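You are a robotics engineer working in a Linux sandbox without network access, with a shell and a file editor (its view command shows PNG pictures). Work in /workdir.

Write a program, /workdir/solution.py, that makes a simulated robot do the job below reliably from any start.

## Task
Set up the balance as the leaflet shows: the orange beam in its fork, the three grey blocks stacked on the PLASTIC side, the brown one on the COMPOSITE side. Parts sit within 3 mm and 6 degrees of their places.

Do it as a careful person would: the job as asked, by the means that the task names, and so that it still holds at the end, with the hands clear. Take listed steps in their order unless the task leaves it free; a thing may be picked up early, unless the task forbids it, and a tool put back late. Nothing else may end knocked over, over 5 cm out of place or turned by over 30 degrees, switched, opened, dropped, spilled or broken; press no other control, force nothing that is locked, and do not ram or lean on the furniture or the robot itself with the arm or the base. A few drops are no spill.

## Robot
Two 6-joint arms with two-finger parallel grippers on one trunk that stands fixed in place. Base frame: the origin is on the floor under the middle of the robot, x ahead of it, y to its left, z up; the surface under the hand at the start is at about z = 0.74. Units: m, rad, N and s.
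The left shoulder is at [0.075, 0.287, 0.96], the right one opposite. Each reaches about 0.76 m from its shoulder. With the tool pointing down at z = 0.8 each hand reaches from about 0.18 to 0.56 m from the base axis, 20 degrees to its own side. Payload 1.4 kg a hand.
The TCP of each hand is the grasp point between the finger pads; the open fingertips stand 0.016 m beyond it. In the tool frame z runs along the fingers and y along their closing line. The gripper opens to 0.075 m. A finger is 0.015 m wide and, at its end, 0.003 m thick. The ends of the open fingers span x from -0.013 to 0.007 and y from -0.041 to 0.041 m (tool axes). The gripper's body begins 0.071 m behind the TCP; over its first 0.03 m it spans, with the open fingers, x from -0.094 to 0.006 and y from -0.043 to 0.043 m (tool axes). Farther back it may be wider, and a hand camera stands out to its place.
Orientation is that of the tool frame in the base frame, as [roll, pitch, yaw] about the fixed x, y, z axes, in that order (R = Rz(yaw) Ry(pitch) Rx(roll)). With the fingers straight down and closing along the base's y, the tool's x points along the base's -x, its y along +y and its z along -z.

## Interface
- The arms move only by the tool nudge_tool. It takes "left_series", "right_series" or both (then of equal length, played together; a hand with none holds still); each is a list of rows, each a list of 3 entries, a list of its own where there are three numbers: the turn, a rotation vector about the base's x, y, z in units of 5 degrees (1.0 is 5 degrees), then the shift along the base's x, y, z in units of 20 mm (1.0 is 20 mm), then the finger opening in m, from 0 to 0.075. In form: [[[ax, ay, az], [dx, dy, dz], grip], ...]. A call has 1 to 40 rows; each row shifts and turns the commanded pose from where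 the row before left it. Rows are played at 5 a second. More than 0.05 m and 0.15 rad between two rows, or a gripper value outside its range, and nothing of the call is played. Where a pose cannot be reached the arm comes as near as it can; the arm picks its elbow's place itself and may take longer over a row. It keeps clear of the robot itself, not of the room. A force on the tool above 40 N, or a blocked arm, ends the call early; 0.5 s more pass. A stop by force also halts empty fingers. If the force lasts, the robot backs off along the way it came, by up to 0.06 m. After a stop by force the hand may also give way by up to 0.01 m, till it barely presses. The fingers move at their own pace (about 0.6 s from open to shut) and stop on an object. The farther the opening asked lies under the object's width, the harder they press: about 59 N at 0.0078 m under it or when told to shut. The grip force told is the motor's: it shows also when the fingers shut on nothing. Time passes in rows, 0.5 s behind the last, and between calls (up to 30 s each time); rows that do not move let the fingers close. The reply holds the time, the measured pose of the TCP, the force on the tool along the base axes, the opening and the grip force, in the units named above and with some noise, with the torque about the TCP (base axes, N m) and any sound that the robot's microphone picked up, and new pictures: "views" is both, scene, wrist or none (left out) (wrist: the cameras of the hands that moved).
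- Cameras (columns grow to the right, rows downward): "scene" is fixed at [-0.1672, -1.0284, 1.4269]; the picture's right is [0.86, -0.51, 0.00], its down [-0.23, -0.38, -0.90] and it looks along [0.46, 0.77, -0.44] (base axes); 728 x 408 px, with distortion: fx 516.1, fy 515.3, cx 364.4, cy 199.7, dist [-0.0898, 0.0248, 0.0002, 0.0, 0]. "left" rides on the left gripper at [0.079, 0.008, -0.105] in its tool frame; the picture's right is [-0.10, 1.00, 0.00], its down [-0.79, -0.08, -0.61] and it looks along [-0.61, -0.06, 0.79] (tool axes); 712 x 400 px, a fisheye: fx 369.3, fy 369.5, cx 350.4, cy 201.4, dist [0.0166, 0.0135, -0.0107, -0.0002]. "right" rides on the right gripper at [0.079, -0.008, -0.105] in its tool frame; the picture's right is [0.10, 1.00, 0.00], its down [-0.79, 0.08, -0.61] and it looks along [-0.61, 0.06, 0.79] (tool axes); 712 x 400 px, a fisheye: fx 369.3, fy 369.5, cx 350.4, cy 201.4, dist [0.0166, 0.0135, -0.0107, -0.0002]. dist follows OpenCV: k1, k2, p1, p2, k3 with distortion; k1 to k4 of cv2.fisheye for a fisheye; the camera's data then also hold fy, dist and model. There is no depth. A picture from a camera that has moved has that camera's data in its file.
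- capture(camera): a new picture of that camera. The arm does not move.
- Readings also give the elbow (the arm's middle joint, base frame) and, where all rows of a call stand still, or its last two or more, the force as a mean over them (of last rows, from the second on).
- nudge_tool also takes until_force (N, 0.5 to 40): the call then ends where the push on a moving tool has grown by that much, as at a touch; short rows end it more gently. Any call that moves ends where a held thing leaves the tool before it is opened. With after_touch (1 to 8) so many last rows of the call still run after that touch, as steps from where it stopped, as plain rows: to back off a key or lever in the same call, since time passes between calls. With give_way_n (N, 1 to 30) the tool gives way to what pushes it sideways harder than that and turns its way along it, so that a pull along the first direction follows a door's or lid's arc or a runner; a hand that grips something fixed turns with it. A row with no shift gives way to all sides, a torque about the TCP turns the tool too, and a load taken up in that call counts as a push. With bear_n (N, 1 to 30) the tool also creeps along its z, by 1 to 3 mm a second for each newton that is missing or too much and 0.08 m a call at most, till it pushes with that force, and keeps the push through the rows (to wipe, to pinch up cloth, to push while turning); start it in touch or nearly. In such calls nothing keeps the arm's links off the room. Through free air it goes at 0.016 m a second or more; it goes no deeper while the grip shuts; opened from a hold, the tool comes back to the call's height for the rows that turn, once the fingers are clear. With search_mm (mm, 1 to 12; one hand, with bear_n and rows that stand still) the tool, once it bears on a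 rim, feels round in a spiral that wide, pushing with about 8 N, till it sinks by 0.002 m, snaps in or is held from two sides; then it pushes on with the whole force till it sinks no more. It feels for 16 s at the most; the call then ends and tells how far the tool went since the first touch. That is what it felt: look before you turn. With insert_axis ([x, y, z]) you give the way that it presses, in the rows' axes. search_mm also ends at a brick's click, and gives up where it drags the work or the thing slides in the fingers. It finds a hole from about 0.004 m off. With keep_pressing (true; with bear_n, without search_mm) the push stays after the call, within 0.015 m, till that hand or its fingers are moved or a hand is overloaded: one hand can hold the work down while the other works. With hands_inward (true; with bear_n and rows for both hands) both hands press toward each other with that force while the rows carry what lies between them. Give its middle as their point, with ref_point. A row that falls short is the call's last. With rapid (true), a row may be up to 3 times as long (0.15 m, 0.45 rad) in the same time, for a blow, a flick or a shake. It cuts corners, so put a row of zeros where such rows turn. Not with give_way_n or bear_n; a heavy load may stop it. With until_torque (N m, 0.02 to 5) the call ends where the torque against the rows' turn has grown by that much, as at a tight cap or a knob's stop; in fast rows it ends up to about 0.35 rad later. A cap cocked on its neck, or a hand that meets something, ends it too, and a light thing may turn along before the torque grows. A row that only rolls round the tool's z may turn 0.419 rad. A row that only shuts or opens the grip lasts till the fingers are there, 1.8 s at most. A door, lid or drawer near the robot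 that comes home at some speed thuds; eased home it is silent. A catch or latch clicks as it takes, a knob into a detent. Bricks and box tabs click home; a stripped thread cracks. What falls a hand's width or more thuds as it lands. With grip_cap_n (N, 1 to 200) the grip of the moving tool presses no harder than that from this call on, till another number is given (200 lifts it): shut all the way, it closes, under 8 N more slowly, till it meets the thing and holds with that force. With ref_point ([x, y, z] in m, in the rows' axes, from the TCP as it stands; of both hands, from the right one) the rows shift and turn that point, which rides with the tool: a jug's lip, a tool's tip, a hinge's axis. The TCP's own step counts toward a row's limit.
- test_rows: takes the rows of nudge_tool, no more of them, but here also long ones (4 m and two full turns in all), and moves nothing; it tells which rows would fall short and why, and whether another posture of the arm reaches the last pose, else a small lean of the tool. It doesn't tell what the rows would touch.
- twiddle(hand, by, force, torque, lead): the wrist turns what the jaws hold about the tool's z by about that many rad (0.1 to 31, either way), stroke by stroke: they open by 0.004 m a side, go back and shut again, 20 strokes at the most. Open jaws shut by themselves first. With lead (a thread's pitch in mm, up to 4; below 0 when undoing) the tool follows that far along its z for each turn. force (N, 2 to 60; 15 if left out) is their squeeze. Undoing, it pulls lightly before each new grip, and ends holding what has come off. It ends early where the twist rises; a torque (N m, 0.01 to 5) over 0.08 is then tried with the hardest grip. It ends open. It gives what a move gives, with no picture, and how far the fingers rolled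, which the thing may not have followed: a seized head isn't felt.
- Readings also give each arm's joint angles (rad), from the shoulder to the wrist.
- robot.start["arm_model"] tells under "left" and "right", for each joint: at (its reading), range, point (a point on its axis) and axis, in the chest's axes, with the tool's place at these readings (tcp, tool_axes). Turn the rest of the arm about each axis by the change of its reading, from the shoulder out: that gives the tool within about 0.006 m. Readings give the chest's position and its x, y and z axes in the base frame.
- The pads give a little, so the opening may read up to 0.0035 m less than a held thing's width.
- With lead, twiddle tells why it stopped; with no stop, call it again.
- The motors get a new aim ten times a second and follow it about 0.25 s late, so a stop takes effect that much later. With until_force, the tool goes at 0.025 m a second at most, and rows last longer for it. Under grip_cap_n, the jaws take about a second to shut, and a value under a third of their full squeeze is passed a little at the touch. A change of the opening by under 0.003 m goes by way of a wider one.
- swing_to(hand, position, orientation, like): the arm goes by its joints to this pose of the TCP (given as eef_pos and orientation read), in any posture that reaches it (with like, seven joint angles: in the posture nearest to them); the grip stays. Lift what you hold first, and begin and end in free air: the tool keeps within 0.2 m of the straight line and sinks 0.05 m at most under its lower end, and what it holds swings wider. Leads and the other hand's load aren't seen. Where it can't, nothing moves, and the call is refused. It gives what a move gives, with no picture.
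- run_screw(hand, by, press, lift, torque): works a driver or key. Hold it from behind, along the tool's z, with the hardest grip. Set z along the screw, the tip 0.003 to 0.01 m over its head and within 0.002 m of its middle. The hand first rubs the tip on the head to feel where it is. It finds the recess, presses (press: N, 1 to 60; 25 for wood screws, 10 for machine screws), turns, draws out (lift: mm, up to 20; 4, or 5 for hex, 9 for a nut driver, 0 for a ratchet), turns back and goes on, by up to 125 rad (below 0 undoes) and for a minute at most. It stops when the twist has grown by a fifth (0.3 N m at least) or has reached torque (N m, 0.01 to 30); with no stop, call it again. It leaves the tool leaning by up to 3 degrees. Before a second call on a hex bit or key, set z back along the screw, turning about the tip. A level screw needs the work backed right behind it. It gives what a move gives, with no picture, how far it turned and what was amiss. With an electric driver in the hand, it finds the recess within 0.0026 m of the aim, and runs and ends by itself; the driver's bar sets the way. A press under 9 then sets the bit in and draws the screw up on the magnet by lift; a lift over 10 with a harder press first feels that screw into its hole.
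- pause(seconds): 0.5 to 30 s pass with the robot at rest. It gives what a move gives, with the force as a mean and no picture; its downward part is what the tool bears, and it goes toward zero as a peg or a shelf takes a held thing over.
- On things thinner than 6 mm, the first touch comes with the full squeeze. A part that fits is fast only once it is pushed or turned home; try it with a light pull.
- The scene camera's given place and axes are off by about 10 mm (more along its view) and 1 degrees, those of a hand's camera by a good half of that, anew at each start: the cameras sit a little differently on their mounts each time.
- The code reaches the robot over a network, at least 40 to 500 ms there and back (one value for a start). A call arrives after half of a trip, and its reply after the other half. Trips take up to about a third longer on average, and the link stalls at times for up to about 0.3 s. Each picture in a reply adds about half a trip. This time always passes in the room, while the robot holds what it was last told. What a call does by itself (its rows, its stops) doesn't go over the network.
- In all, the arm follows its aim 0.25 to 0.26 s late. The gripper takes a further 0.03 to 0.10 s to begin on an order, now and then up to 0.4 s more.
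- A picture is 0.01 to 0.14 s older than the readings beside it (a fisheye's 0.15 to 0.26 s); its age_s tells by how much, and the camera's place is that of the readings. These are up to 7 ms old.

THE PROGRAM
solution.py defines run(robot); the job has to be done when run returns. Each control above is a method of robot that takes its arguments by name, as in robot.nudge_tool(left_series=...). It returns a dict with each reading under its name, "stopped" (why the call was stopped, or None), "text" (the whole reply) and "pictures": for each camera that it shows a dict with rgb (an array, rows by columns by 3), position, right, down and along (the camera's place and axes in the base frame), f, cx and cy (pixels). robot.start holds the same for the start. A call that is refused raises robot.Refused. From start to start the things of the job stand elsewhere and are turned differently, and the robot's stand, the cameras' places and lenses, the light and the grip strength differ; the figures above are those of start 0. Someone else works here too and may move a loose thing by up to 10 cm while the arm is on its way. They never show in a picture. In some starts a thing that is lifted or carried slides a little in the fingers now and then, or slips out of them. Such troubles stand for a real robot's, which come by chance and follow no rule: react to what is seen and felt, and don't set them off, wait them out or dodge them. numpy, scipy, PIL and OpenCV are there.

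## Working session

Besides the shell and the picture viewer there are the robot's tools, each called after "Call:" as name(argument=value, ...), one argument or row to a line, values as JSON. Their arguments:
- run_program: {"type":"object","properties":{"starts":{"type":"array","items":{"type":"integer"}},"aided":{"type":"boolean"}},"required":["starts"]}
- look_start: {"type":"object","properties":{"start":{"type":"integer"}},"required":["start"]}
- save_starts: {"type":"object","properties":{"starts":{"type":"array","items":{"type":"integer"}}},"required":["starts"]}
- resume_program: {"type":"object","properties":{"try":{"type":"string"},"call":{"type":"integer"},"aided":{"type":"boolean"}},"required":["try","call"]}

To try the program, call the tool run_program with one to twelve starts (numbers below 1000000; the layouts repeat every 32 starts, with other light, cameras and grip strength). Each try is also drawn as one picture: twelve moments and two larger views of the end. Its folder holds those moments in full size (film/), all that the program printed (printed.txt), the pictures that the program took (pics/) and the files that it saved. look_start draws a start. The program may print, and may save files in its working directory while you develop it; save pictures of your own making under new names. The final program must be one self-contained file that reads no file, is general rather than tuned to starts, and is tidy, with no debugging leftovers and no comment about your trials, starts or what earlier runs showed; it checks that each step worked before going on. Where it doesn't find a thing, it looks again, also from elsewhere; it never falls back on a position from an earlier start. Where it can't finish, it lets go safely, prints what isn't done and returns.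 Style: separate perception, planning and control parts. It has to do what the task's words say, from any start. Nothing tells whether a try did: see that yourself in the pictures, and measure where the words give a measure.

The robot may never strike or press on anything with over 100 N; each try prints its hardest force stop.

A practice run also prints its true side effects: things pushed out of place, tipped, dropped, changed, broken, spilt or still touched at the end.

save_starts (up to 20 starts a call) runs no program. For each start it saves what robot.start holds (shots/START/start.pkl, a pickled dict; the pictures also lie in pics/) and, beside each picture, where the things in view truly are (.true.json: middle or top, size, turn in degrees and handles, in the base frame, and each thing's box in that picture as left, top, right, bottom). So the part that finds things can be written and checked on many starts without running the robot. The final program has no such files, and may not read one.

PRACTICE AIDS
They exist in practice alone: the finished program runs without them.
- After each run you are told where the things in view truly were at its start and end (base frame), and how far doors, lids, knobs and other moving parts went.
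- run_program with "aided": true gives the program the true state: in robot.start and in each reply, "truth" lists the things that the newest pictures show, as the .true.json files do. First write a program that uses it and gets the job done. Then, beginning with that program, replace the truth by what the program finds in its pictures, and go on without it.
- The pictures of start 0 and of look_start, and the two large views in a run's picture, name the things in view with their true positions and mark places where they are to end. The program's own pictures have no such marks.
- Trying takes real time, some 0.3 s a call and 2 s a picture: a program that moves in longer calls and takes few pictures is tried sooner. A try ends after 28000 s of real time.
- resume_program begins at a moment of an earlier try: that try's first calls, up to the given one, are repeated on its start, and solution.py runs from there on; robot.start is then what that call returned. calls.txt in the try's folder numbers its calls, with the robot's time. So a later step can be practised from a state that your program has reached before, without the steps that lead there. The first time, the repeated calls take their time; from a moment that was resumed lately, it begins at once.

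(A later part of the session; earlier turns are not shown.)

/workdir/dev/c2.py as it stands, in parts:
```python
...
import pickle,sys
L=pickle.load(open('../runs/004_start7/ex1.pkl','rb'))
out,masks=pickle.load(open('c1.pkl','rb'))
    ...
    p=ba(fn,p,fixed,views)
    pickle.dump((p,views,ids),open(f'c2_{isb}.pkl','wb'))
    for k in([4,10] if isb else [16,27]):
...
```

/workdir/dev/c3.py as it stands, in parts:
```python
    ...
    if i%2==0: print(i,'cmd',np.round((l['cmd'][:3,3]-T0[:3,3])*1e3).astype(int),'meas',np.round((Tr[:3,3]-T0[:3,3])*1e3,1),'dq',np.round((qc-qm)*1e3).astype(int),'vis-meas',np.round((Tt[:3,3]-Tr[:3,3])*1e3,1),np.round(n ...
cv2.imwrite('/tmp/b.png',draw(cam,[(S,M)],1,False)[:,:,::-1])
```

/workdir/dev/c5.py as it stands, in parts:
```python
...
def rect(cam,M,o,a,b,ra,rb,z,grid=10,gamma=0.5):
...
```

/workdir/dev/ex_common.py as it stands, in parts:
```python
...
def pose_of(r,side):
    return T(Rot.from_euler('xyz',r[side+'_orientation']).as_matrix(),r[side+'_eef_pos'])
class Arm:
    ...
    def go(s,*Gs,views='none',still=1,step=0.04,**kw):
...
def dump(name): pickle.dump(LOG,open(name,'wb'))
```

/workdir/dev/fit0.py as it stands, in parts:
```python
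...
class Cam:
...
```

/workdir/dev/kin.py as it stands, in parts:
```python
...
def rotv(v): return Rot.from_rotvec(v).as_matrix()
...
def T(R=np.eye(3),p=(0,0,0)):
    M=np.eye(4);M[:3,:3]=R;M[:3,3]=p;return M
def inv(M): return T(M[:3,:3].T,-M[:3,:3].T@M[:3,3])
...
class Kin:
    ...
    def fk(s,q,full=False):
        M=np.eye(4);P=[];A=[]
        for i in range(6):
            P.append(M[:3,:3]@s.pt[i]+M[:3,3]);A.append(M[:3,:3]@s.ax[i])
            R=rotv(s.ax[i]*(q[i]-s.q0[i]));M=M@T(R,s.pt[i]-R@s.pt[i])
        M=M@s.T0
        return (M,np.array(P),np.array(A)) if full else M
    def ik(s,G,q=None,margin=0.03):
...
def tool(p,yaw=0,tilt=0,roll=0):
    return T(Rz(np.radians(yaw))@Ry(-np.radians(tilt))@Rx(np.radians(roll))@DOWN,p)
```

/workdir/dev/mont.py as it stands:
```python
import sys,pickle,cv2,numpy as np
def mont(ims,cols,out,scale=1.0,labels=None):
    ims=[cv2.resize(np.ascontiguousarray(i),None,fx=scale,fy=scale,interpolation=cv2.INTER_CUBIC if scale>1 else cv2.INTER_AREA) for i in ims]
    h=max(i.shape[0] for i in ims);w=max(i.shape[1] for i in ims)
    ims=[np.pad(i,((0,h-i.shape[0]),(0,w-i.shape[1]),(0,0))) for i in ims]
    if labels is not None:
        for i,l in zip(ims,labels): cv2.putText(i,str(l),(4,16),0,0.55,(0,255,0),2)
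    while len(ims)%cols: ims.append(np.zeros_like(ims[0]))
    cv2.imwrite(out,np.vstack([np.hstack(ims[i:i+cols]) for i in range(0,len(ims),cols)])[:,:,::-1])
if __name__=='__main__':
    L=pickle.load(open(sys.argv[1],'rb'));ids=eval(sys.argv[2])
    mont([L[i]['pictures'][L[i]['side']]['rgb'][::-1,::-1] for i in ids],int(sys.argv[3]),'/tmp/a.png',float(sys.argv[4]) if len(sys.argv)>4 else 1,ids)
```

View /tmp/a.png

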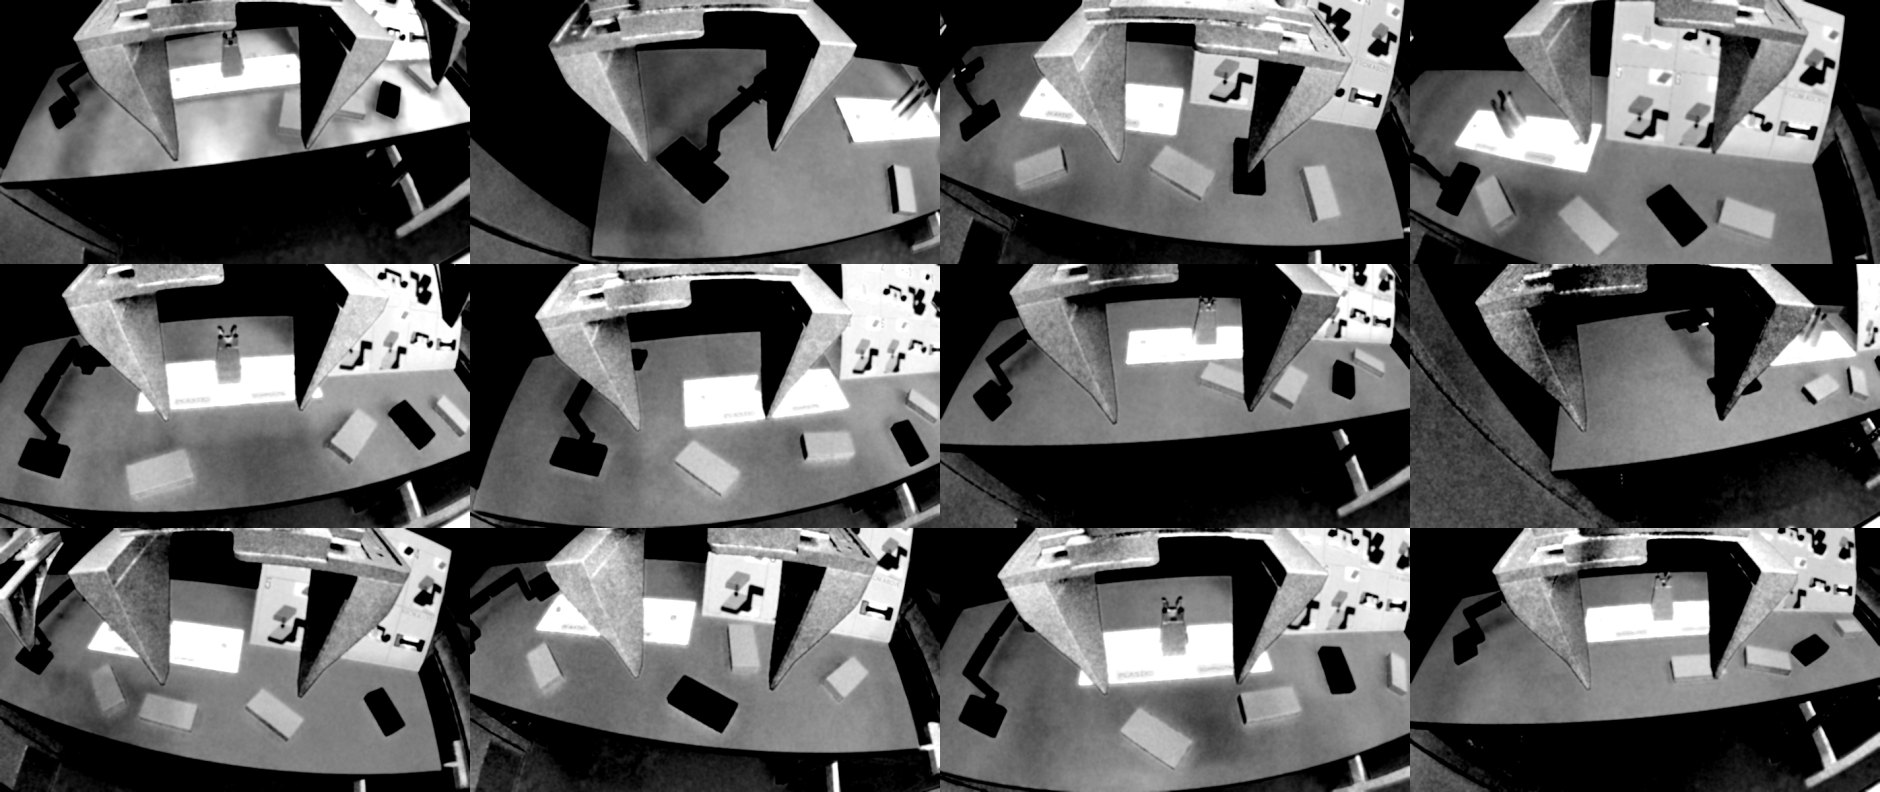

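```bash
mkdir -p /workdir/src; cd /workdir/src; cat > a_geometry.py <<'E'
"""Sets up the balance: the beam in its fork, the brown block on the COMPOSITE tray, three grey ones on the PLASTIC tray."""
import itertools

import cv2
import numpy as np
from scipy.spatial.transform import Rotation

# ======================================================================================================================
# Geometry. Poses are 4 x 4 matrices in metres; shapes are written down in millimetres.
# ======================================================================================================================

MM = 1e-3
DEG = np.pi / 180


def turn(vector):
    return cv2.Rodrigues(np.asarray(vector, float))[0]


def turn_vector(matrix):
    return Rotation.from_matrix(matrix[:3, :3]).as_rotvec()


def pose(position=(0, 0, 0), rotation=None):
    result = np.eye(4)
    result[:3, 3] = position
    if rotation is not None:
        result[:3, :3] = rotation
    return result


def flat_pose(x, y, z, yaw):
    return pose((x, y, z), turn((0, 0, yaw)))


def inverse(p):
    return pose(-p[:3, :3].T @ p[:3, 3], p[:3, :3].T)


def apply(p, points):
    return points @ p[:3, :3].T + p[:3, 3]


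def shifted(p, offset):
    return pose(p[:3, 3] + offset, p[:3, :3])


def stepped(p, twist):
    """The pose shifted and turned along its own axes."""
    return p @ pose(twist[:3], turn(twist[3:]))


def twist_between(start, end):
    """The inverse of stepped."""
    change = inverse(start) @ end
    return np.r_[change[:3, 3], turn_vector(change)]


def blend(start, end, share):
    return stepped(start, share * twist_between(start, end))


def yaw_of(p):
    return np.arctan2(p[1, 0], p[0, 0])


def distance(a, b):
    return np.linalg.norm(a[:3, 3] - b[:3, 3])


def unit(vectors):
    return vectors / (np.linalg.norm(vectors, axis=-1, keepdims=True) + 1e-12)


def spread(shift_mm, turn_deg):
    """Standard deviations of a pose along and about its own axes."""
    return np.r_[np.broadcast_to(shift_mm, 3) * MM, np.broadcast_to(turn_deg, 3) * DEG]


class Solid:
    """A convex solid between two polygons. `look` tells how its edges show in a picture, None if they are not used."""

    def __init__(self, lower, upper, look):
        n = len(lower)
        self.look = look
        self.corners = np.vstack([lower, upper]) * MM
        faces = [[i, (i + 1) % n, (i + 1) % n + n, i + n] for i in range(n)] + [list(range(n)), list(range(n, 2 * n))]
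        normals, offsets = [], []
        for face in faces:
            ring = self.corners[face]
            normal = unit(np.cross(ring, np.roll(ring, 1, 0)).sum(0))
            normal *= np.sign(normal @ (ring.mean(0) - self.corners.mean(0)))
            normals.append(normal)
            offsets.append(normal @ ring.mean(0))
        self.normals, self.offsets = np.array(normals), np.array(offsets)
        self.edges = [edge for i in range(n) for j in [(i + 1) % n]
                      for edge in ((i, j, i, n), (i + n, j + n, i, n + 1), (j, j + n, i, j))]

    def gap(self, points):
        """How far the points lie outside (below zero: inside)."""
        return (points @ self.normals.T - self.offsets).max(1)

    def hides(self, eye, points, margin):
        """Whether the solid, grown by the margin, cuts the lines from the eye to the points."""
        rate = (points - eye) @ self.normals.T
        share = (self.offsets + margin - self.normals @ eye) / np.where(rate == 0, 1e-12, rate)
        return np.where(rate < 0, share, 0).max(1) < np.minimum(np.where(rate < 0, 1, share).min(1), 1)


def prism(polygon, axis, low, high, look=None):
    return Solid(np.insert(np.array(polygon, float), axis, low, 1), np.insert(np.array(polygon, float), axis, high, 1), look)


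def rectangle(xs, ys):
    return [(xs[0], ys[0]), (xs[1], ys[0]), (xs[1], ys[1]), (xs[0], ys[1])]


def box(xs, ys, zs, look=None):
    return prism(rectangle(xs, ys), 2, *zs, look)


def circle(x, y, radius):
    return [(x + radius * np.cos(a), y + radius * np.sin(a)) for a in np.arange(10) * np.pi / 5]


class Shape:
    """Solids, with points spaced along the outer edges of their union."""

    def __init__(self, solids, spacing=2.5 * MM):
        self.solids = solids
        rows = []
        for solid in solids:
            for i, j, a, b in solid.edges:
                span = solid.corners[j] - solid.corners[i]
                count = max(1, int(np.linalg.norm(span) / spacing))
                rows += [(solid.corners[i] + span * (k + 0.5) / count, unit(span), solid.normals[a], solid.normals[b],
                          solid.look or "") for k in range(count)]
        points, along, face_a, face_b, look = (np.array(column) for column in zip(*rows))
        outer = np.all([self.gap(points + 0.1 * MM * way) > 0
                        for way in (face_a + face_b, face_a - face_b, face_b - face_a)], 0)
        self.points, self.along, self.face_a, self.face_b, self.look = (
            column[outer] for column in (points, along, face_a, face_b, look))
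        self.corners = np.vstack([solid.corners for solid in solids])

    def gap(self, points):
        return np.min([solid.gap(points) for solid in self.solids], 0)

    def hides(self, eye, points, margin, look=None):
        hidden = np.zeros(len(points), bool)
        for solid in self.solids:
            if look in (None, solid.look):
                hidden |= solid.hides(eye, points, margin)
        return hidden
E
cat > b_camera.py <<'E'


# ======================================================================================================================
# Perception: fitting the known shapes to the edges in a hand camera's picture
# ======================================================================================================================

class View:
    """A fisheye picture with its lens model and the colour channels in which edges are sought."""

    def __init__(self, picture):
        self.focal = np.array([picture["f"], picture["fy"]])
        self.centre = np.array([picture["cx"], picture["cy"]])
        self.lens = np.array(picture["dist"])
        self.rgb = cv2.GaussianBlur(picture["rgb"].astype(np.float32), (0, 0), 0.7)
        self.size = np.array(self.rgb.shape[1::-1])
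        self.rgb *= 160 / max(np.percentile(self.rgb, 85), 30)

    def _stretch(self, angle):
        square = np.minimum(angle ** 2, 2.0)
        return 1 + square * np.polyval(self.lens[::-1], square)

    def project(self, points):
        radius = np.hypot(points[..., 0], points[..., 1]) + 1e-12
        angle = np.arctan2(radius, points[..., 2])
        return points[..., :2] * (angle * self._stretch(angle) / radius)[..., None] * self.focal + self.centre

    def rays(self, pixels):
        flat = (pixels - self.centre) / self.focal
        angle = bent = np.linalg.norm(flat, axis=-1)
        for _ in range(6):
            angle = bent / self._stretch(angle)
        return np.concatenate([unit(flat) * np.sin(angle)[..., None], np.cos(angle)[..., None]], -1)

    def contains(self, pixels, border=4):
        return ((pixels > border) & (pixels < self.size - 1 - border)).all(-1)

    def colours(self, pixels):
        pixels = pixels.astype(np.float32)
        return cv2.remap(self.rgb, pixels[..., 0], pixels[..., 1], cv2.INTER_LINEAR, borderMode=cv2.BORDER_REPLICATE)


class Body:
    """A shape at a pose, with how sure that pose is. A body with no spread is not moved by a fit."""

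    def __init__(self, shape, at, spread=None, carried=False, margin=1.0 * MM):
        self.shape, self.pose, self.prior, self.spread = shape, at, at, spread
        self.carried = carried  # its pose is given in the camera's frame
        self.margin = margin    # edges that pass this near its outline count as hidden
        self.seen = 0           # edge points in view after a fit
        self.match = 0.0        # the share of those that lie on an edge of the picture

    def in_camera(self, camera):
        return self.pose if self.carried else inverse(camera) @ self.pose


# The mix of red, green and blue that rises from the inside of an outline to its outside.
EDGE_MIX = {"orange": (-0.3, 0.5, 0.5), "dark": (0.4, 0.4, 0.2), "label": (-0.3, -0.4, -0.3)}


def visible_edges(view, body, bodies, camera):
    """The body's edge points that the picture should show, with their pixels and outward directions."""
    shape, at = body.shape, body.in_camera(camera)
    eye = inverse(at)[:3, 3]
    sight = unit(eye - shape.points)
    facing = np.array([(sight * shape.face_a).sum(1), (sight * shape.face_b).sum(1)])
    outline = facing.min(0) < 0
    crease = (facing.min(0) > 0.12) & (shape.look == "block")
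    usable = (shape.look != "") & (facing.max(0) > 0) & (outline | crease) & (np.abs((sight * shape.along).sum(1)) < 0.97)
    index = np.flatnonzero(usable & view.contains(view.project(apply(at, shape.points))))
    index = index[~shape.hides(eye, shape.points[index], -0.2 * MM)]
    for other in bodies:
        if other is not body and len(index):
            into_other = inverse(other.in_camera(camera))
            margin = other.margin if other.carried or body.carried else -0.2 * MM
            index = index[~other.shape.hides(into_other[:3, 3], apply(into_other @ at, shape.points[index]), margin)]
    points = shape.points[index]
    outward = unit(np.cross(shape.along[index], sight[index]))
    outward *= np.sign((outward * (shape.face_a + shape.face_b)[index]).sum(1))[:, None]
    against_itself = shape.hides(eye, eye + 3 * (points + 1.0 * MM * outward - eye), 0, look="orange")
    index, points, outward = index[~against_itself], points[~against_itself], outward[~against_itself]
    pixels = view.project(apply(at, points))
    tangent = unit(view.project(apply(at, points + 0.1 * MM * shape.along[index])) - pixels)
    normal = tangent[:, ::-1] * (-1, 1)
    normal *= np.sign((normal * (view.project(apply(at, points + 0.1 * MM * outward)) - pixels)).sum(1))[:, None]
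    return index, pixels, normal


def find_edges(view, looks, pixels, normals, reach):
    """Searches along each normal for the picture's edge: how far off it lies, and how much it counts."""
    offsets = np.arange(-reach - 1, reach + 1.01, 0.5)
    line = pixels[:, None] + offsets[None, :, None] * normals[:, None]
    profile = np.mean([view.colours(line + k * normals[:, None, ::-1] * (-1, 1)) for k in (-1, 0, 1)], 0)
    slope = (profile[:, 3:] - profile[:, :-3]) / 1.5
    rise = np.sqrt(slope.mean(2) ** 2 + 2 * (slope[..., 0] - slope[..., 2]) ** 2)
    for look, mix in EDGE_MIX.items():
        rise[looks == look] = slope[looks == look] @ np.float32(mix)
    offsets = (offsets[3:] + offsets[:-3]) / 2
    middle = rise[:, 1:-1]
    peak = (middle > rise[:, :-2]) & (middle >= rise[:, 2:]) & (middle > 1.5)
    merit = np.where(peak, np.sqrt(np.clip(middle, 0, 25)) * np.exp(-0.5 * (offsets[1:-1] / (0.6 * reach)) ** 2), 0)
    best, rows = merit.argmax(1) + 1, np.arange(len(pixels))
    before, top, after = rise[rows, best - 1], rise[rows, best], rise[rows, best + 1]
    found = offsets[best] + 0.25 * np.clip((before - after) / np.minimum(before - 2 * top + after, -1e-6), -1, 1)
    return found, np.where(merit.max(1) > 0, np.clip(top / 8, 0, 1), 0)


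def fit(view, camera, bodies, reaches):
    """Moves the camera (a Body without a shape) and the bodies till their edges lie on the picture's."""
    free = [item for item in [camera] + bodies if item.spread is not None]
    slots = {id(item): slice(6 * k, 6 * k + 6) for k, item in enumerate(free)}
    stiffness = np.concatenate([item.spread ** -2.0 for item in free])
    for reach in reaches:
        matches = []
        for body in bodies:
            body.seen, body.match = 0, 0.0
            if body.carried and body.spread is None:
                continue
            index, pixels, normals = visible_edges(view, body, bodies, camera.pose)
            if len(index):
                found, weights = find_edges(view, body.shape.look[index], pixels, normals, reach)
                matches.append((body, body.shape.points[index], pixels + found[:, None] * normals, normals, weights))
        for _ in range(4):
            hessian = np.diag(stiffness)
            gradient = stiffness * np.concatenate([twist_between(item.prior, item.pose) for item in free])
            for body, points, targets, normals, weights in matches:
                at = body.in_camera(camera.pose)
                placed = apply(at, points)
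                pixels = view.project(placed)
                miss = ((pixels - targets) * normals).sum(1)
                pull = np.stack([((view.project(placed + 1e-5 * axis) - pixels) * normals).sum(1) / 1e-5
                                 for axis in np.eye(3)], 1)
                jacobian = np.zeros((len(points), len(stiffness)))
                if id(body) in slots:
                    own = pull @ at[:3, :3]
                    jacobian[:, slots[id(body)]] = np.c_[own, np.cross(points, own)]
                if id(camera) in slots and not body.carried:
                    jacobian[:, slots[id(camera)]] = -np.c_[pull, np.cross(placed, pull)]
                trust = weights / (1 + (miss / (0.25 * reach)) ** 2) / max(1.0, 0.25 * reach) ** 2
                hessian += jacobian.T @ (jacobian * trust[:, None])
                gradient += jacobian.T @ (trust * miss)
                body.seen, body.match = len(points), np.mean((weights > 0) & (np.abs(miss) < 1.0))
            change = -np.linalg.solve(hessian, gradient)
            for item in free:
                item.pose = stepped(item.pose, change[slots[id(item)]])
    covariance = np.linalg.inv(hessian)
    for item in free:
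        item.covariance = covariance[slots[id(item)], slots[id(item)]]
E
cd ../dev; cat > dbg.py <<'E'
import sys,pickle,glob,os
sys.path.insert(0,'/workdir/dev')
from mont import mont
def load(*names):
    g={}
    exec(compile(''.join(open(f'/workdir/src/{n}').read() for n in names),'lib','exec'),g);return g
import numpy as np,cv2
def overlay(G,view,camera,bodies,z=3,crop=None,gamma=0.8,reach=2):
    im=cv2.resize(np.clip(255*(view.rgb.clip(0)/255.)**gamma,0,255).astype(np.uint8),None,fx=z,fy=z,interpolation=cv2.INTER_CUBIC);U=[]
    for b in bodies:
        idx,u,n=G['visible_edges'](view,b,bodies,camera)
        if not len(idx): continue
        f,w=G['find_edges'](view,b.shape.look[idx],u,n,reach)
        u=(u+.5)*z-.5
        if crop is b or (isinstance(crop,list) and b in crop): U.append(u)
        for p,ok in zip(u,(w>0)&(np.abs(f)<1)): cv2.circle(im,(int(p[0]*16),int(p[1]*16)),int(6+3*z),(0,255,0) if ok else (255,0,255),-1,cv2.LINE_AA,4)
    if U:
        U=np.vstack(U);a=np.maximum(U.min(0)-20,0).astype(int);b=(U.max(0)+20).astype(int);im=im[a[1]:b[1],a[0]:b[0]]
    return im[::-1,::-1]
def campose(pic):
    from scipy.spatial.transform import Rotation
    M=np.eye(4);M[:3,:3]=Rotation.from_matrix(np.array([pic['right'],pic['down'],pic['along']]).T).as_matrix();M[:3,3]=pic['position'];return M
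def toolpose(r,side):
    from scipy.spatial.transform import Rotation
    M=np.eye(4);M[:3,:3]=Rotation.from_euler('xyz',r[side+'_orientation']).as_matrix();M[:3,3]=r[side+'_eef_pos'];return M
E
cat > ba.py <<'E'
from dbg import *
G=load('a_geometry.py','b_camera.py');globals().update(G)
def dshape(fn,p,k,S):
    # displacement of each edge point for a parameter change: via the corners of its edge
    S2=fn(dict(p,**{k:p[k]+0.01}),True);D=np.zeros_like(S.points);done=np.zeros(len(D),bool)
    for a,b in zip(S.solids,S2):
        for i,j,_,_ in a.edges:
            span=a.corners[j]-a.corners[i];t=(S.points-a.corners[i])@span/(span@span)
            on=(np.linalg.norm(S.points-a.corners[i]-t[:,None]*span,axis=1)<1e-7)&(t>0)&(t<1)&~done
            D[on]=(np.outer(1-t[on],b.corners[i]-a.corners[i])+np.outer(t[on],b.corners[j]-a.corners[j]))/0.01;done|=on
    return D
def ba(fn,p,fixed,views,Rs,prior=None):
    keys=[k for k in p if k not in fixed];p=dict(p);p0=dict(p)
    for R in Rs:
        S=fn(p);dS=[dshape(fn,p,k,S) for k in keys]
        nk=len(keys);H=np.zeros((nk+6*len(views),)*2);b=np.zeros(len(H));res=[]
        for vi,V in enumerate(views):
            view,M,occ=V[:3];B=Body(S,M,carried=True);idx,u,n=visible_edges(view,B,[B]+occ,np.eye(4))
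            fnd,w=find_edges(view,S.look[idx],u,n,R);q=u+fnd[:,None]*n;P=S.points[idx]
            f=lambda M,P:((view.project(apply(M,P))-q)*n).sum(1)
            r=f(M,P);J=np.zeros((len(r),len(H)))
            for k,d in enumerate(dS): J[:,k]=(f(M,P+d[idx]*0.01)-r)/0.01
            for k,e in enumerate(np.eye(6)): J[:,nk+6*vi+k]=(f(stepped(M,e*1e-5),P)-r)/1e-5
            res+=list(r[w>0]);w=w/(1+(r/(R*0.25))**2);H+=J.T@(J*w[:,None]);b+=J.T@(w*r)
            if prior is not None:
                sl=slice(nk+6*vi,nk+6*vi+6);Jp=np.array([(twist_between(inverse(V[3]),inverse(stepped(M,e*1e-5)))-twist_between(inverse(V[3]),inverse(M)))/1e-5 for e in np.eye(6)]).T/prior[:,None]
                H[sl,sl]+=Jp.T@Jp;b[sl]+=Jp.T@(twist_between(inverse(V[3]),inverse(M))/prior)
        H+=np.eye(len(H))*0.3;b[:nk]+=0.3*np.array([p[k]-p0[k] for k in keys]);d=-np.linalg.solve(H,b)*1.2
        for k,x in zip(keys,d): p[k]+=x
        for vi,V in enumerate(views): V[1]=stepped(V[1],d[nk+6*vi:nk+6*vi+6])
        print(R,round(np.median(np.abs(res)),3),end='; ')
    print();print({k:round(float(x),2) for k,x in p.items()})
    return p
def fingers(p,raw=False,w=75):
    S=[]
    lv=[(p['z0'],-3.5,p['x0'],p['i0'],p['t0']),(p['z1'],p['f1'],p['x1'],p['i1'],p['t1']),(p['z2'],p['f2'],p['x2'],p['i2'],p['t2']),(p['z3'],-65,p['x3'],0,p['t3'])]
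    for s in(1,-1):
        for a,b in zip(lv,lv[1:]):
            S.append(Solid(*[[(x,y,l[0]) for x,y in rectangle((l[1],l[2]),(s*(w/2+l[3]),s*(w/2+l[4])))] for l in(a,b)],'dark'))
        S.append(box((-94,7),(s*w/2,s*(w/2+25)),(-69,p['z3'])))
    S.append(box((-85,6),(-43,43),(-90,-69)))
    return S if raw else Shape(S)
FING=dict(z0=16,x0=7,i0=0,t0=2,z1=-9,f1=-24,x1=7,i1=0,t1=7,z2=-35,f2=-50,x2=7,i2=0,t2=17.3,z3=-52,x3=7,t3=24)
E
cat > c8.py <<'E'
from ba import *
views=[]
for s in range(32):
    d=pickle.load(open(f'../shots/{s}/start.pkl','rb'))
    for c in['left','right']:
        v=View(d['pictures'][c]);M0=inverse(campose(d['pictures'][c]))@toolpose(d,c);S=fingers(FING);best=None
        for dy in(-8,0,8):
          for dx in(-8,0,8):
            B=Body(S,inverse(M0),None);B.pose=np.eye(4);cam=Body(None,inverse(M0),spread(6,0.7));cam.pose=stepped(cam.pose,np.r_[dx,dy,0,0,0,0]*MM)
            fit(v,cam,[B],(16,10,6,4,3))
            if best is None or B.match>best[0]: best=B.match,cam.pose
        views.append([v,inverse(best[1]),[],M0]);print(s,c,round(best[0],2),np.round(twist_between(inverse(M0),best[1])/spread(1,1),1)) if s<5 else 0
p=ba(fingers,FING,['z0','x0','i0','z3','z2'],views,(6,5,4,4,3,3,3,2,2,2),spread(4,0.4))
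A=np.array([twist_between(inverse(V[3]),inverse(V[1]))/spread(1,1) for V in views]);print(A.mean(0),A.std(0))
pickle.dump(p,open('fing.pkl','wb'))
mont([overlay(G,views[i][0],np.eye(4),[Body(fingers(p),views[i][1],carried=True)],1.4) for i in(0,7,14,21)],2,'/tmp/a.png')
E
time python3 c8.py
```

```text
0 left 0.74 [-2.2 -2.9 -5.3 -0.1  0.2  0.6]
0 right 0.57 [ 1.1 -3.  11.2 -0.1  0.2  0.3]
1 left 0.7 [ 1.9 -0.7  0.7  0.4  0.3  0.2]
1 right 0.68 [ 3.5 -4.7  0.7  0.3  0.2 -0.2]
2 left 0.7 [ 3.  -5.3  5.8  0.3 -0.  -0.2]
2 right 0.65 [-5.9 -4.2 -1.3  0.1  0.4  0.4]
3 left 0.71 [ 1.3 -0.9 -4.1  0.1  0.   0.3]
3 right 0.62 [2.3 0.8 4.  0.1 0.4 0.8]
4 left 0.75 [-2.3  1.6 -1.8  0.5 -0.3  0.7]
4 right 0.72 [ 2.5  4.3 -1.4 -0.6  0.2 -0.2]
6 0.577; 5 0.252; 4 0.18; 4 0.177; 3 0.176; 3 0.176; 3 0.175; 2 0.172; 2 0.169; 2 0.166; 
{'z0': 16.0, 'x0': 7.0, 'i0': 0.0, 't0': 2.99, 'z1': -9.75, 'f1': -27.09, 'x1': 6.43, 'i1': 0.7, 't1': 7.93, 'z2': -35.0, 'f2': -53.61, 'x2': 6.61, 'i2': 3.28, 't2': 18.2, 'z3': -52.0, 'x3': 7.07, 't3': 24.62}
[ 0.24124382 -1.47264731 -1.01568396  0.04211327  0.14968525  0.131921  ] [3.28620662 3.12610551 5.86588893 0.26653366 0.20691438 0.32558662]
real	0m40.052s
user	0m44.427s
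sys	0m1.075s
```

View /tmp/a.png

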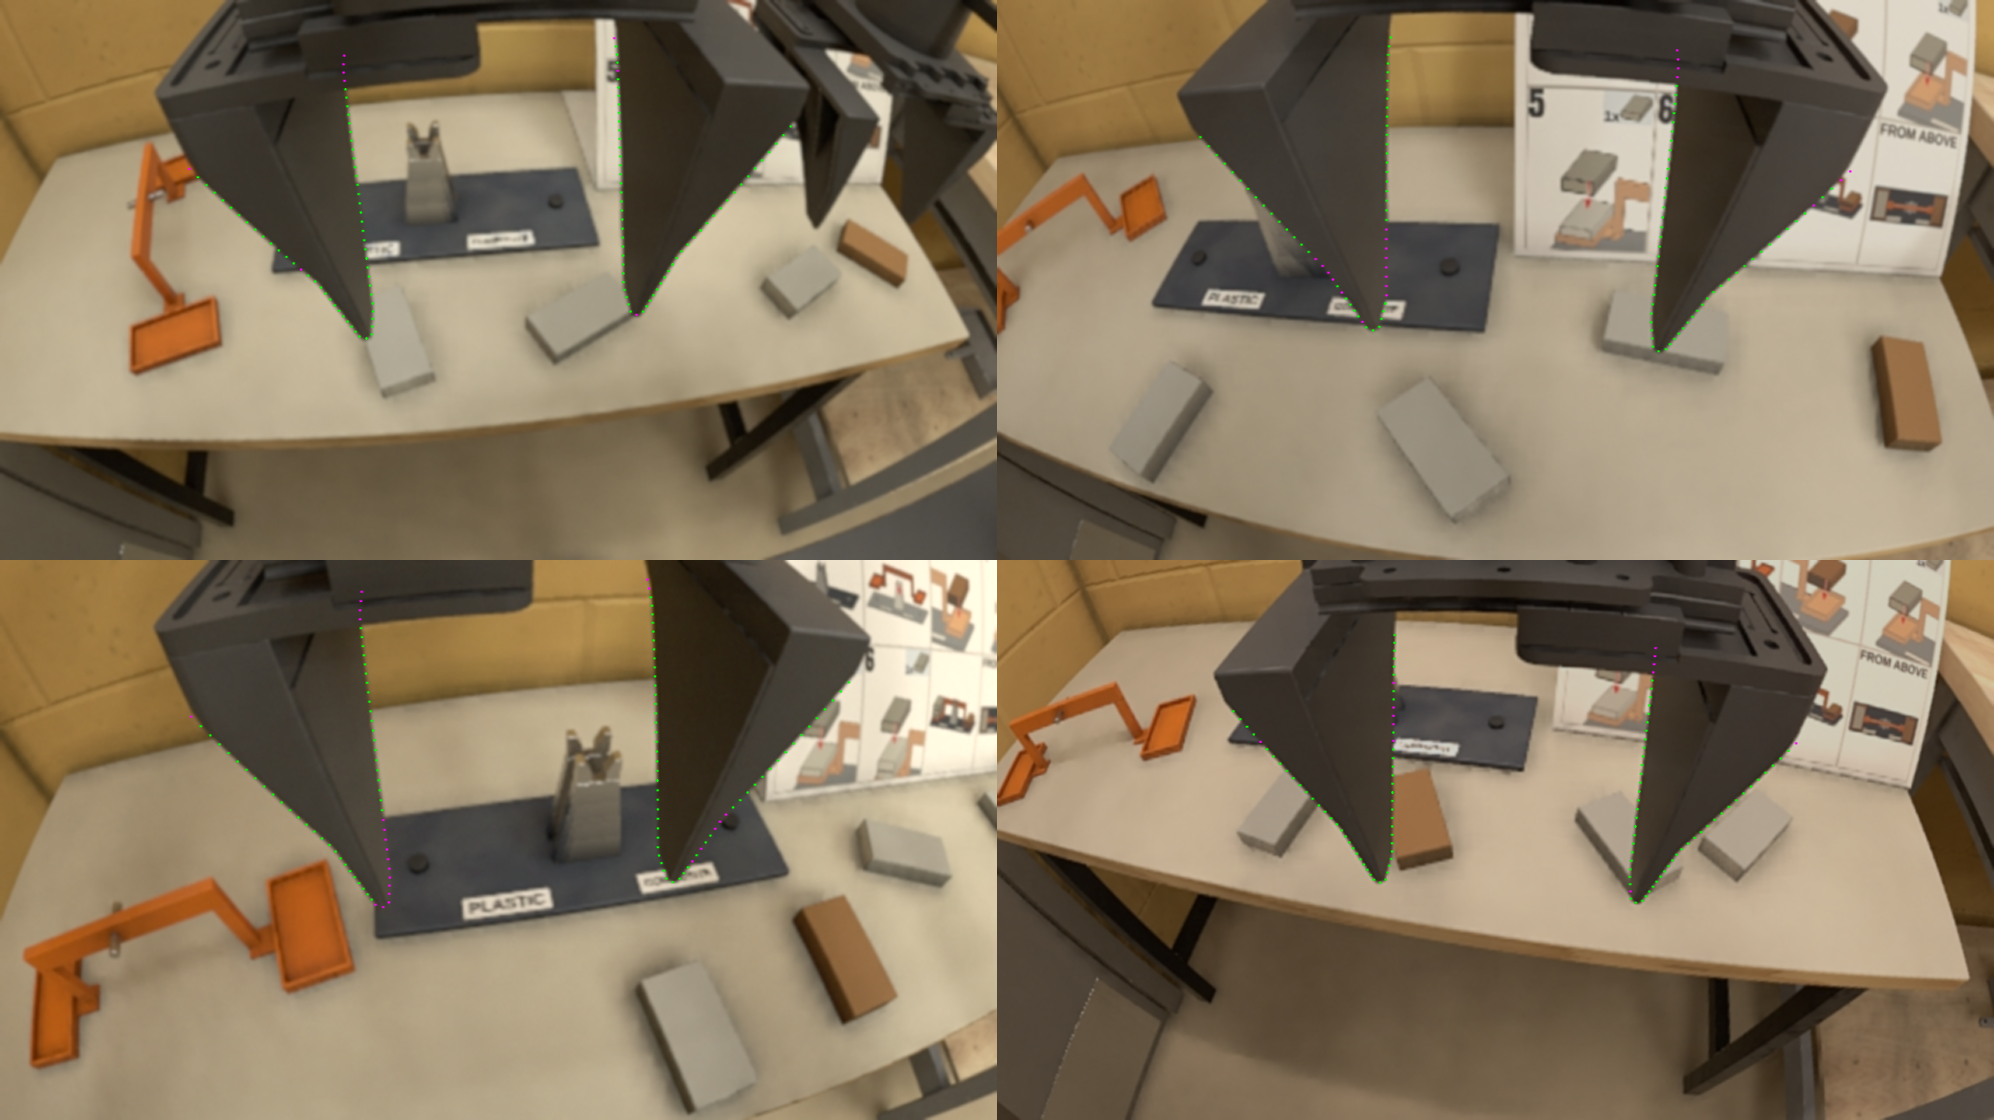

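```bash
cd /workdir/dev; cat >> ba.py <<'E'
FING=dict(z0=16,x0=5.5,i0=0,t0=3,z1=-9.75,f1=-28.6,x1=4.9,i1=0.7,t1=7.9,z2=-35,f2=-55.1,x2=5.1,i2=3.3,t2=18.2,z3=-52,x3=5.6,t3=24.6)
def beam(p,raw=False):
    o='orange'
    S=[box((-p['bx'],p['bx']),(-p['by'],p['by']),(p['bz0'],p['bz1']),o),prism(circle(0,p['pz'],4),1,-21,21)]
    for s in(1,-1):
        x0,x1,y,t,h,f=p['tx0'],p['tx1'],p['ty'],2.5,p['th'],3
        S+=[box((s*p['lx0'],s*p['lx1']),(-p['ly'],p['ly']),(p['fz'],p['bz0']),o),box((s*p['fx0'],s*x0),(-p['fy'],p['fy']),(0,p['fz']),o),box((s*x0,s*x1),(-y,y),(0,h),o)]
    return S if raw else Shape(S)
BEAM=dict(bx=87.5,by=5,bz0=63,bz1=83,pz=73,tx0=100.4,tx1=151.5,ty=49,th=9.5,lx0=75.5,lx1=87.5,ly=4.6,fz=3,fx0=76,fy=11.5)
def stand(p,raw=False):
    S=[box((-p['X'],p['X']),(-p['Y'],p['Y']),(0,p['Z']),'dark')]
    for s in(1,-1):
        a,b=s*p['g'],s*p['o']
        S+=[prism([(-p['w0'],p['Z']),(p['w0'],p['Z']),(p['w1'],p['z1']),(-p['w1'],p['z1'])],1,a,b,'steel')]
        for u in(1,-1): S+=[prism([(u*p['n0'],p['z1']),(u*p['w1'],p['z1']),(u*p['w2'],p['z2']),(u*p['n2'],p['z2']),(u*p['n0'],p['zn'])],1,a,b,'steel')]
        S+=[prism(circle(s*p['kx'],0,p['kr']),2,p['Z'],p['kz'],'dark')]
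    for k in 'ab': S+=[box((p[k+'0'],p[k+'1']),(p[k+'2'],p[k+'3']),(p['Z'],p['Z']+0.3),'label')]
    return S if raw else Shape(S)
STAND=dict(X=160,Y=55,Z=8,g=8,o=16,w0=26,w1=14,z1=93.4,w2=14,z2=111.5,n2=9.3,n0=4.6,zn=101.4,kx=125,kr=7.5,kz=14,a0=-96,a1=-33,a2=-50,a3=-33,b0=33,b1=96,b2=-50,b3=-33)
def mount(pics,side,r):
    S=fingers(FING);M0=inverse(campose(pics[0]))@toolpose(r,side);v=View(pics[0]);best=None
    for dy in(-8,0,8):
        for dx in(-8,0,8):
            B=Body(S,np.eye(4));cam=Body(None,inverse(M0),spread((3,3,6),0.4));cam.pose=stepped(cam.pose,np.r_[dx,dy,0,0,0,0]*MM)
            fit(v,cam,[B],(16,10,6,4,3,2))
            if best is None or B.match>best[0]: best=B.match,cam.pose
    return best[1]
E
cat > c9.py <<'E'
from ba import *
L=pickle.load(open('../runs/004_start7/ex1.pkl','rb'))
E={s:mount([L[i]['pictures'][s]],s,L[i]) for s,i in(('left',1),('right',26))}
occ={s:[Body(fingers(FING),inverse(E[s]),carried=True,margin=1.5*MM)] for s in E}
import fit0
ims=[];OUT={}
for isb,fn,p,fixed in[(True,beam,BEAM,['tx1','pz']),(False,stand,STAND,['X'])]:
    p_,vs,ids=pickle.load(open(f'c2_{isb}.pkl','rb'));views=[]
    for V,i in zip(vs,ids):
        side=L[i]['side'];v=View(L[i]['pictures'][side]);cam=Body(None,inverse(V[1]@pose((0,0,0 if isb else -0.008))),spread(10,3));B=Body(fn(p),np.eye(4))
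        fit(v,cam,[B]+occ[side],(10,6,4,3));views.append([v,inverse(cam.pose),occ[side]])
    p=ba(fn,p,fixed,views,(4,4,3,3,3,2,2,2,2))
    OUT[isb]=(p,[(i,V[1]) for i,V in zip(ids,views)])
    for k in([5] if isb else [15]):
        V=views[ids.index(k)];B=Body(fn(p),V[1],carried=True);ims.append(overlay(G,V[0],np.eye(4),[B]+V[2],2.3,B))
pickle.dump((OUT,E),open('c9.pkl','wb'))
from c5 import rect
for k,s in((8,1),(5,-1),(7,1)):
    M=dict(OUT[True][1])[k];ims.append(rect(fit0.Cam(L[k]['pictures']['left']),M,[0,0,OUT[True][0]['th']],np.array([0,1,0]),np.array([s,0,0]),(-55,55),(95,160),8,5,0.8))
mont(ims[:2],2,'/tmp/a.png');mont(ims[2:4],2,'/tmp/b.png')
E
time python3 c9.py
```

```text
4 0.36; 4 0.161; 3 0.139; 3 0.137; 3 0.137; 2 0.136; 2 0.13; 2 0.132; 2 0.131; 
{'bx': 86.33, 'by': 4.69, 'bz0': 60.96, 'bz1': 82.05, 'pz': 73.0, 'tx0': 98.65, 'tx1': 151.5, 'ty': 48.87, 'th': 9.72, 'lx0': 74.98, 'lx1': 86.36, 'ly': 4.57, 'fz': 2.76, 'fx0': 74.72, 'fy': 12.01}
4 0.333; 4 0.161; 3 0.141; 3 0.132; 3 0.131; 2 0.13; 2 0.126; 2 0.124; 2 0.125; 
{'X': 160.0, 'Y': 54.46, 'Z': 7.2, 'g': 8.09, 'o': 15.95, 'w0': 26.14, 'w1': 13.96, 'z1': 90.82, 'w2': 13.84, 'z2': 108.63, 'n2': 9.7, 'n0': 4.77, 'zn': 99.31, 'kx': 125.61, 'kr': 8.23, 'kz': 13.14, 'a0': -96.08, 'a1': -32.65, 'a2': -51.15, 'a3': -34.46, 'b0': 32.63, 'b1': 96.12, 'b2': -50.99, 'b3': -34.49}
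real	0m21.391s
user	0m23.964s
sys	0m0.924s
```

View /tmp/a.png

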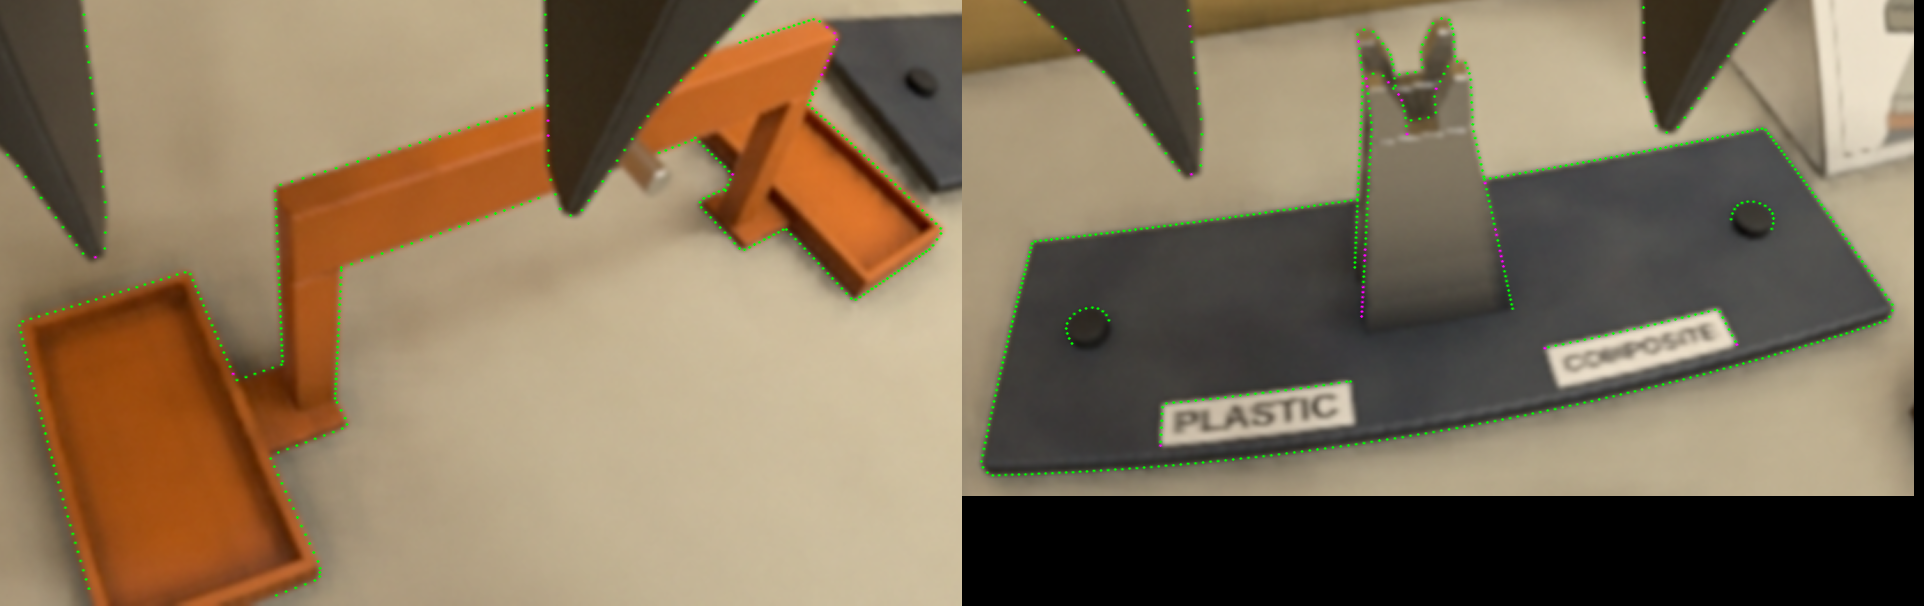

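View /tmp/b.png

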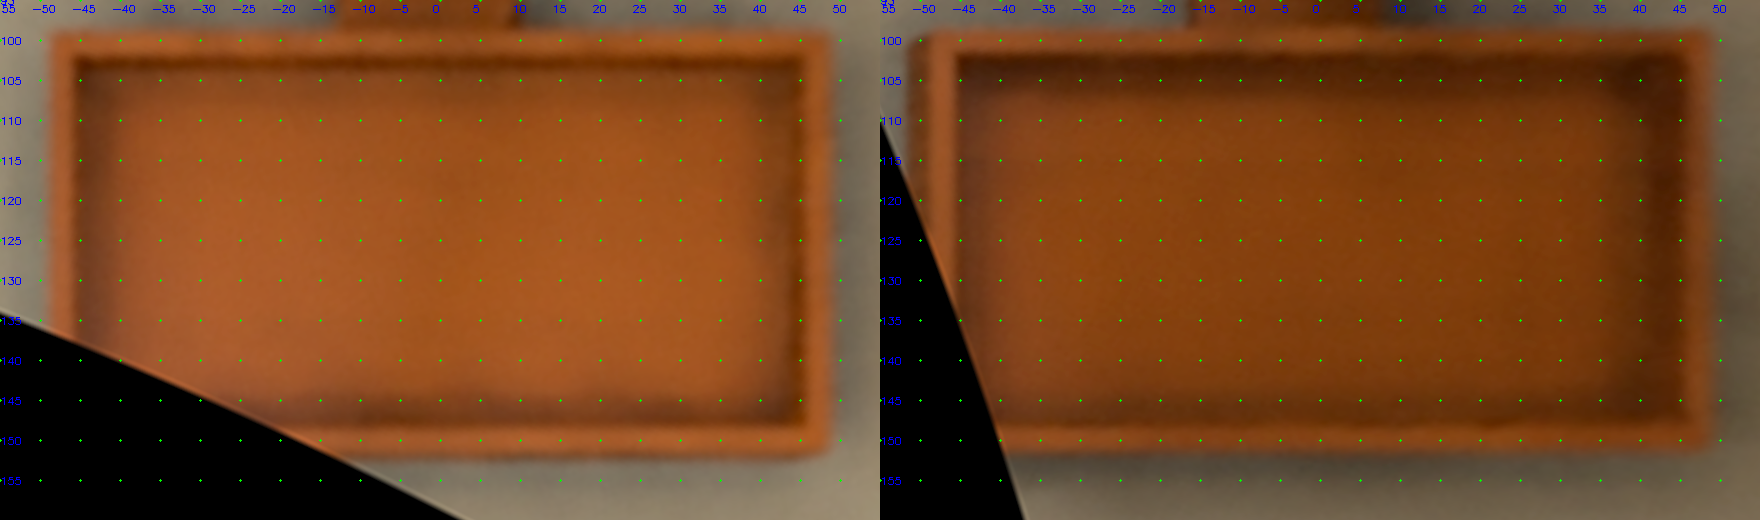

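```bash
cd /workdir/dev; cat > ex3.py <<'E'
def run(robot):
    L=Arm(robot,'left');K=L.K;rng=np.random.default_rng(0);OUT=[]
    L.go(tool([0.40,0.2,0.92],0,35))
    def rowsq(qs):
        rows=[]
        for q in qs: rows+=L.rows(K.fk(q))
        return rows
    for P in([0.59,0.167,0.82],):
        G=tool(P,0,35);L.go(G);q0=K.ik(G)[0];dn=K.ik(tool(np.array(P)-[0,0,0.005],0,35),q0)[0]-q0;print(q0,dn)
        s=np.where(np.abs(dn)>1e-3,np.sign(dn),1);A=np.array([30,50,45,45,40,40])*1e-3
        for name,prof in[('fast',[1,1,0,0]),('mid',[1,1,.5,.25,0,0]),('slow',[1,1,.4,.3,.2,.15,.1,.05,0,0]),('dither',[1,1,-.7,-.7,.5,.5,-.42,-.42,.35,.35,-.28,-.28,.22,.22,-.16,-.16,.1,0,0])]:
            E=[]
            for k in range(12):
                G2=G@T(rotv(rng.normal(0,0.004,3)),rng.normal(0,0.001,3));q=K.ik(G2,q0)[0]
                r=robot.nudge_tool(left_series=rowsq([q-s*A*a for a in prof]),views='wrist' if k<6 else 'none');M=pose_of(r,'left')
                OUT.append(dict(r,cmd=L.cmd.copy(),side='left',name=name))
                E.append(np.r_[(M[:3,3]-L.cmd[:3,3])*1e3,(q-K.ik(M,q)[0])*1e3])
            print(name,'mean',np.round(np.mean(E,0),1),'std',np.round(np.std(E,0),2))
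        for rep in range(3):
            r=robot.nudge_tool(left_series=rowsq([q0-s*A*a for a in [1,1,.5,.25,0,0]]),views='none');M0=pose_of(r,'left');E=[]
            for k in range(1,7):
                r=robot.nudge_tool(left_series=rowsq([K.ik(tool(np.array(P)-[0,0,0.001*(rep+1)*k],0,35),q0)[0]]*2),views='none');E.append((pose_of(r,'left')[:3,3]-M0[:3,3])*1e3)
            print(np.round(E,1).tolist())
    L.go(tool([0.40,0.2,0.92],0,35))
    pickle.dump(OUT,open('ex3.pkl','wb'))
E
cat kin.py ex_common.py ex3.py > ../solution.py
```

```text
(no output)
```

Call:
run_program(
  starts=[1],
  aided=true,
)

```text
start 1: the program ran to its end; ended at 177 s after 72 calls; force stops 0; side effects: none; picture: runs/006_start1/film.png
truly, at the start (base frame, m): orange beam middle [0.681, 0.388, 0.781], turned -50.0 degrees; plastic block middle [0.493, -0.167, 0.75], turned 158.0 degrees; plastic block middle [0.557, -0.442, 0.75], turned -75.0 degrees; plastic block middle [0.489, -0.059, 0.75], turned 70.0 degrees; composite block middle [0.497, -0.286, 0.75], turned -127.0 degrees; balance stand middle [0.627, 0.04, 0.796], turned -90.0 degrees; balance leaflet middle [0.736, -0.348, 0.873], turned -89.0 degrees
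truly, at the end (base frame, m): orange beam middle [0.681, 0.388, 0.781], turned -50.0 degrees; plastic block middle [0.493, -0.167, 0.75], turned 158.0 degrees; plastic block middle [0.557, -0.442, 0.75], turned -75.0 degrees; plastic block middle [0.489, -0.059, 0.75], turned 70.0 degrees; composite block middle [0.497, -0.286, 0.75], turned -127.0 degrees; balance stand middle [0.627, 0.04, 0.796], turned -90.0 degrees; balance leaflet middle [0.736, -0.348, 0.873], turned -89.0 degrees
left t 2.1 err mm [ 1.2  2.9 -1.9] deg [0.2 0.5 0.2] F [3.4, -1.3, 1.2] w 0.0748 None
left t 4.2 err mm [-1.8 -3.3  4.7] deg [-0.3 -0.9  0.1] F [-6.3, 1.7, 0.1] w 0.0748 None
[0.27492545 0.82718026 1.37431101 0.34718254 1.72746728 0.22751125] [ 7.84446164e-07  8.05943591e-03  6.58357956e-03 -1.45307812e-02
  2.32298994e-06  1.44837050e-05]
fast mean [ 5.   2.4 11.7  8.8 18.   7.1 -1.5  9.1  8.7] std [ 2.43  1.64  2.58  3.07  6.77 12.03  5.36  3.18  1.97]
mid mean [ 2.7 -0.6  9.3  2.8 16.8  1.9 -0.5  9.7  6.3] std [1.05 0.82 2.04 1.6  2.61 4.64 4.18 2.45 2.38]
slow mean [ 1.7 -0.5  8.3  2.7 18.8 -5.6  4.3 10.4  5.3] std [1.12 0.5  0.94 1.26 4.19 8.17 5.42 2.38 1.6 ]
dither mean [ -3.6  -1.1  -2.7  -2.5   5.  -18.4   8.7   3.1  -2.9] std [2.26 1.18 2.97 1.88 4.74 9.55 4.24 2.07 1.91]
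[[-1.2, 0.4, -1.6], [-1.9, 0.8, -3.5], [-1.6, 0.8, -3.6], [-1.2, 0.6, -4.7], [-1.5, 0.9, -5.7], [-1.8, 1.0, -6.6]]
[[-0.7, -0.4, -2.9], [-0.9, -0.4, -3.4], [-0.8, -0.3, -4.6], [-0.7, -0.3, -7.9], [-0.4, -0.2, -8.7], [-0.5, -0.3, -11.0]]
[[-0.6, 0.1, -3.6], [-1.0, 0.2, -6.3], [-1.1, 0.4, -9.6], [-1.0, -0.1, -13.4], [-0.3, 0.0, -16.6], [-0.4, 0.2, -17.8]]
left t 177.1 err mm [ 1.7 -1.9  1.6] deg [-0.6 -0.5 -0.6] F [6.0, -0.8, 0.8] w 0.0748 None
```

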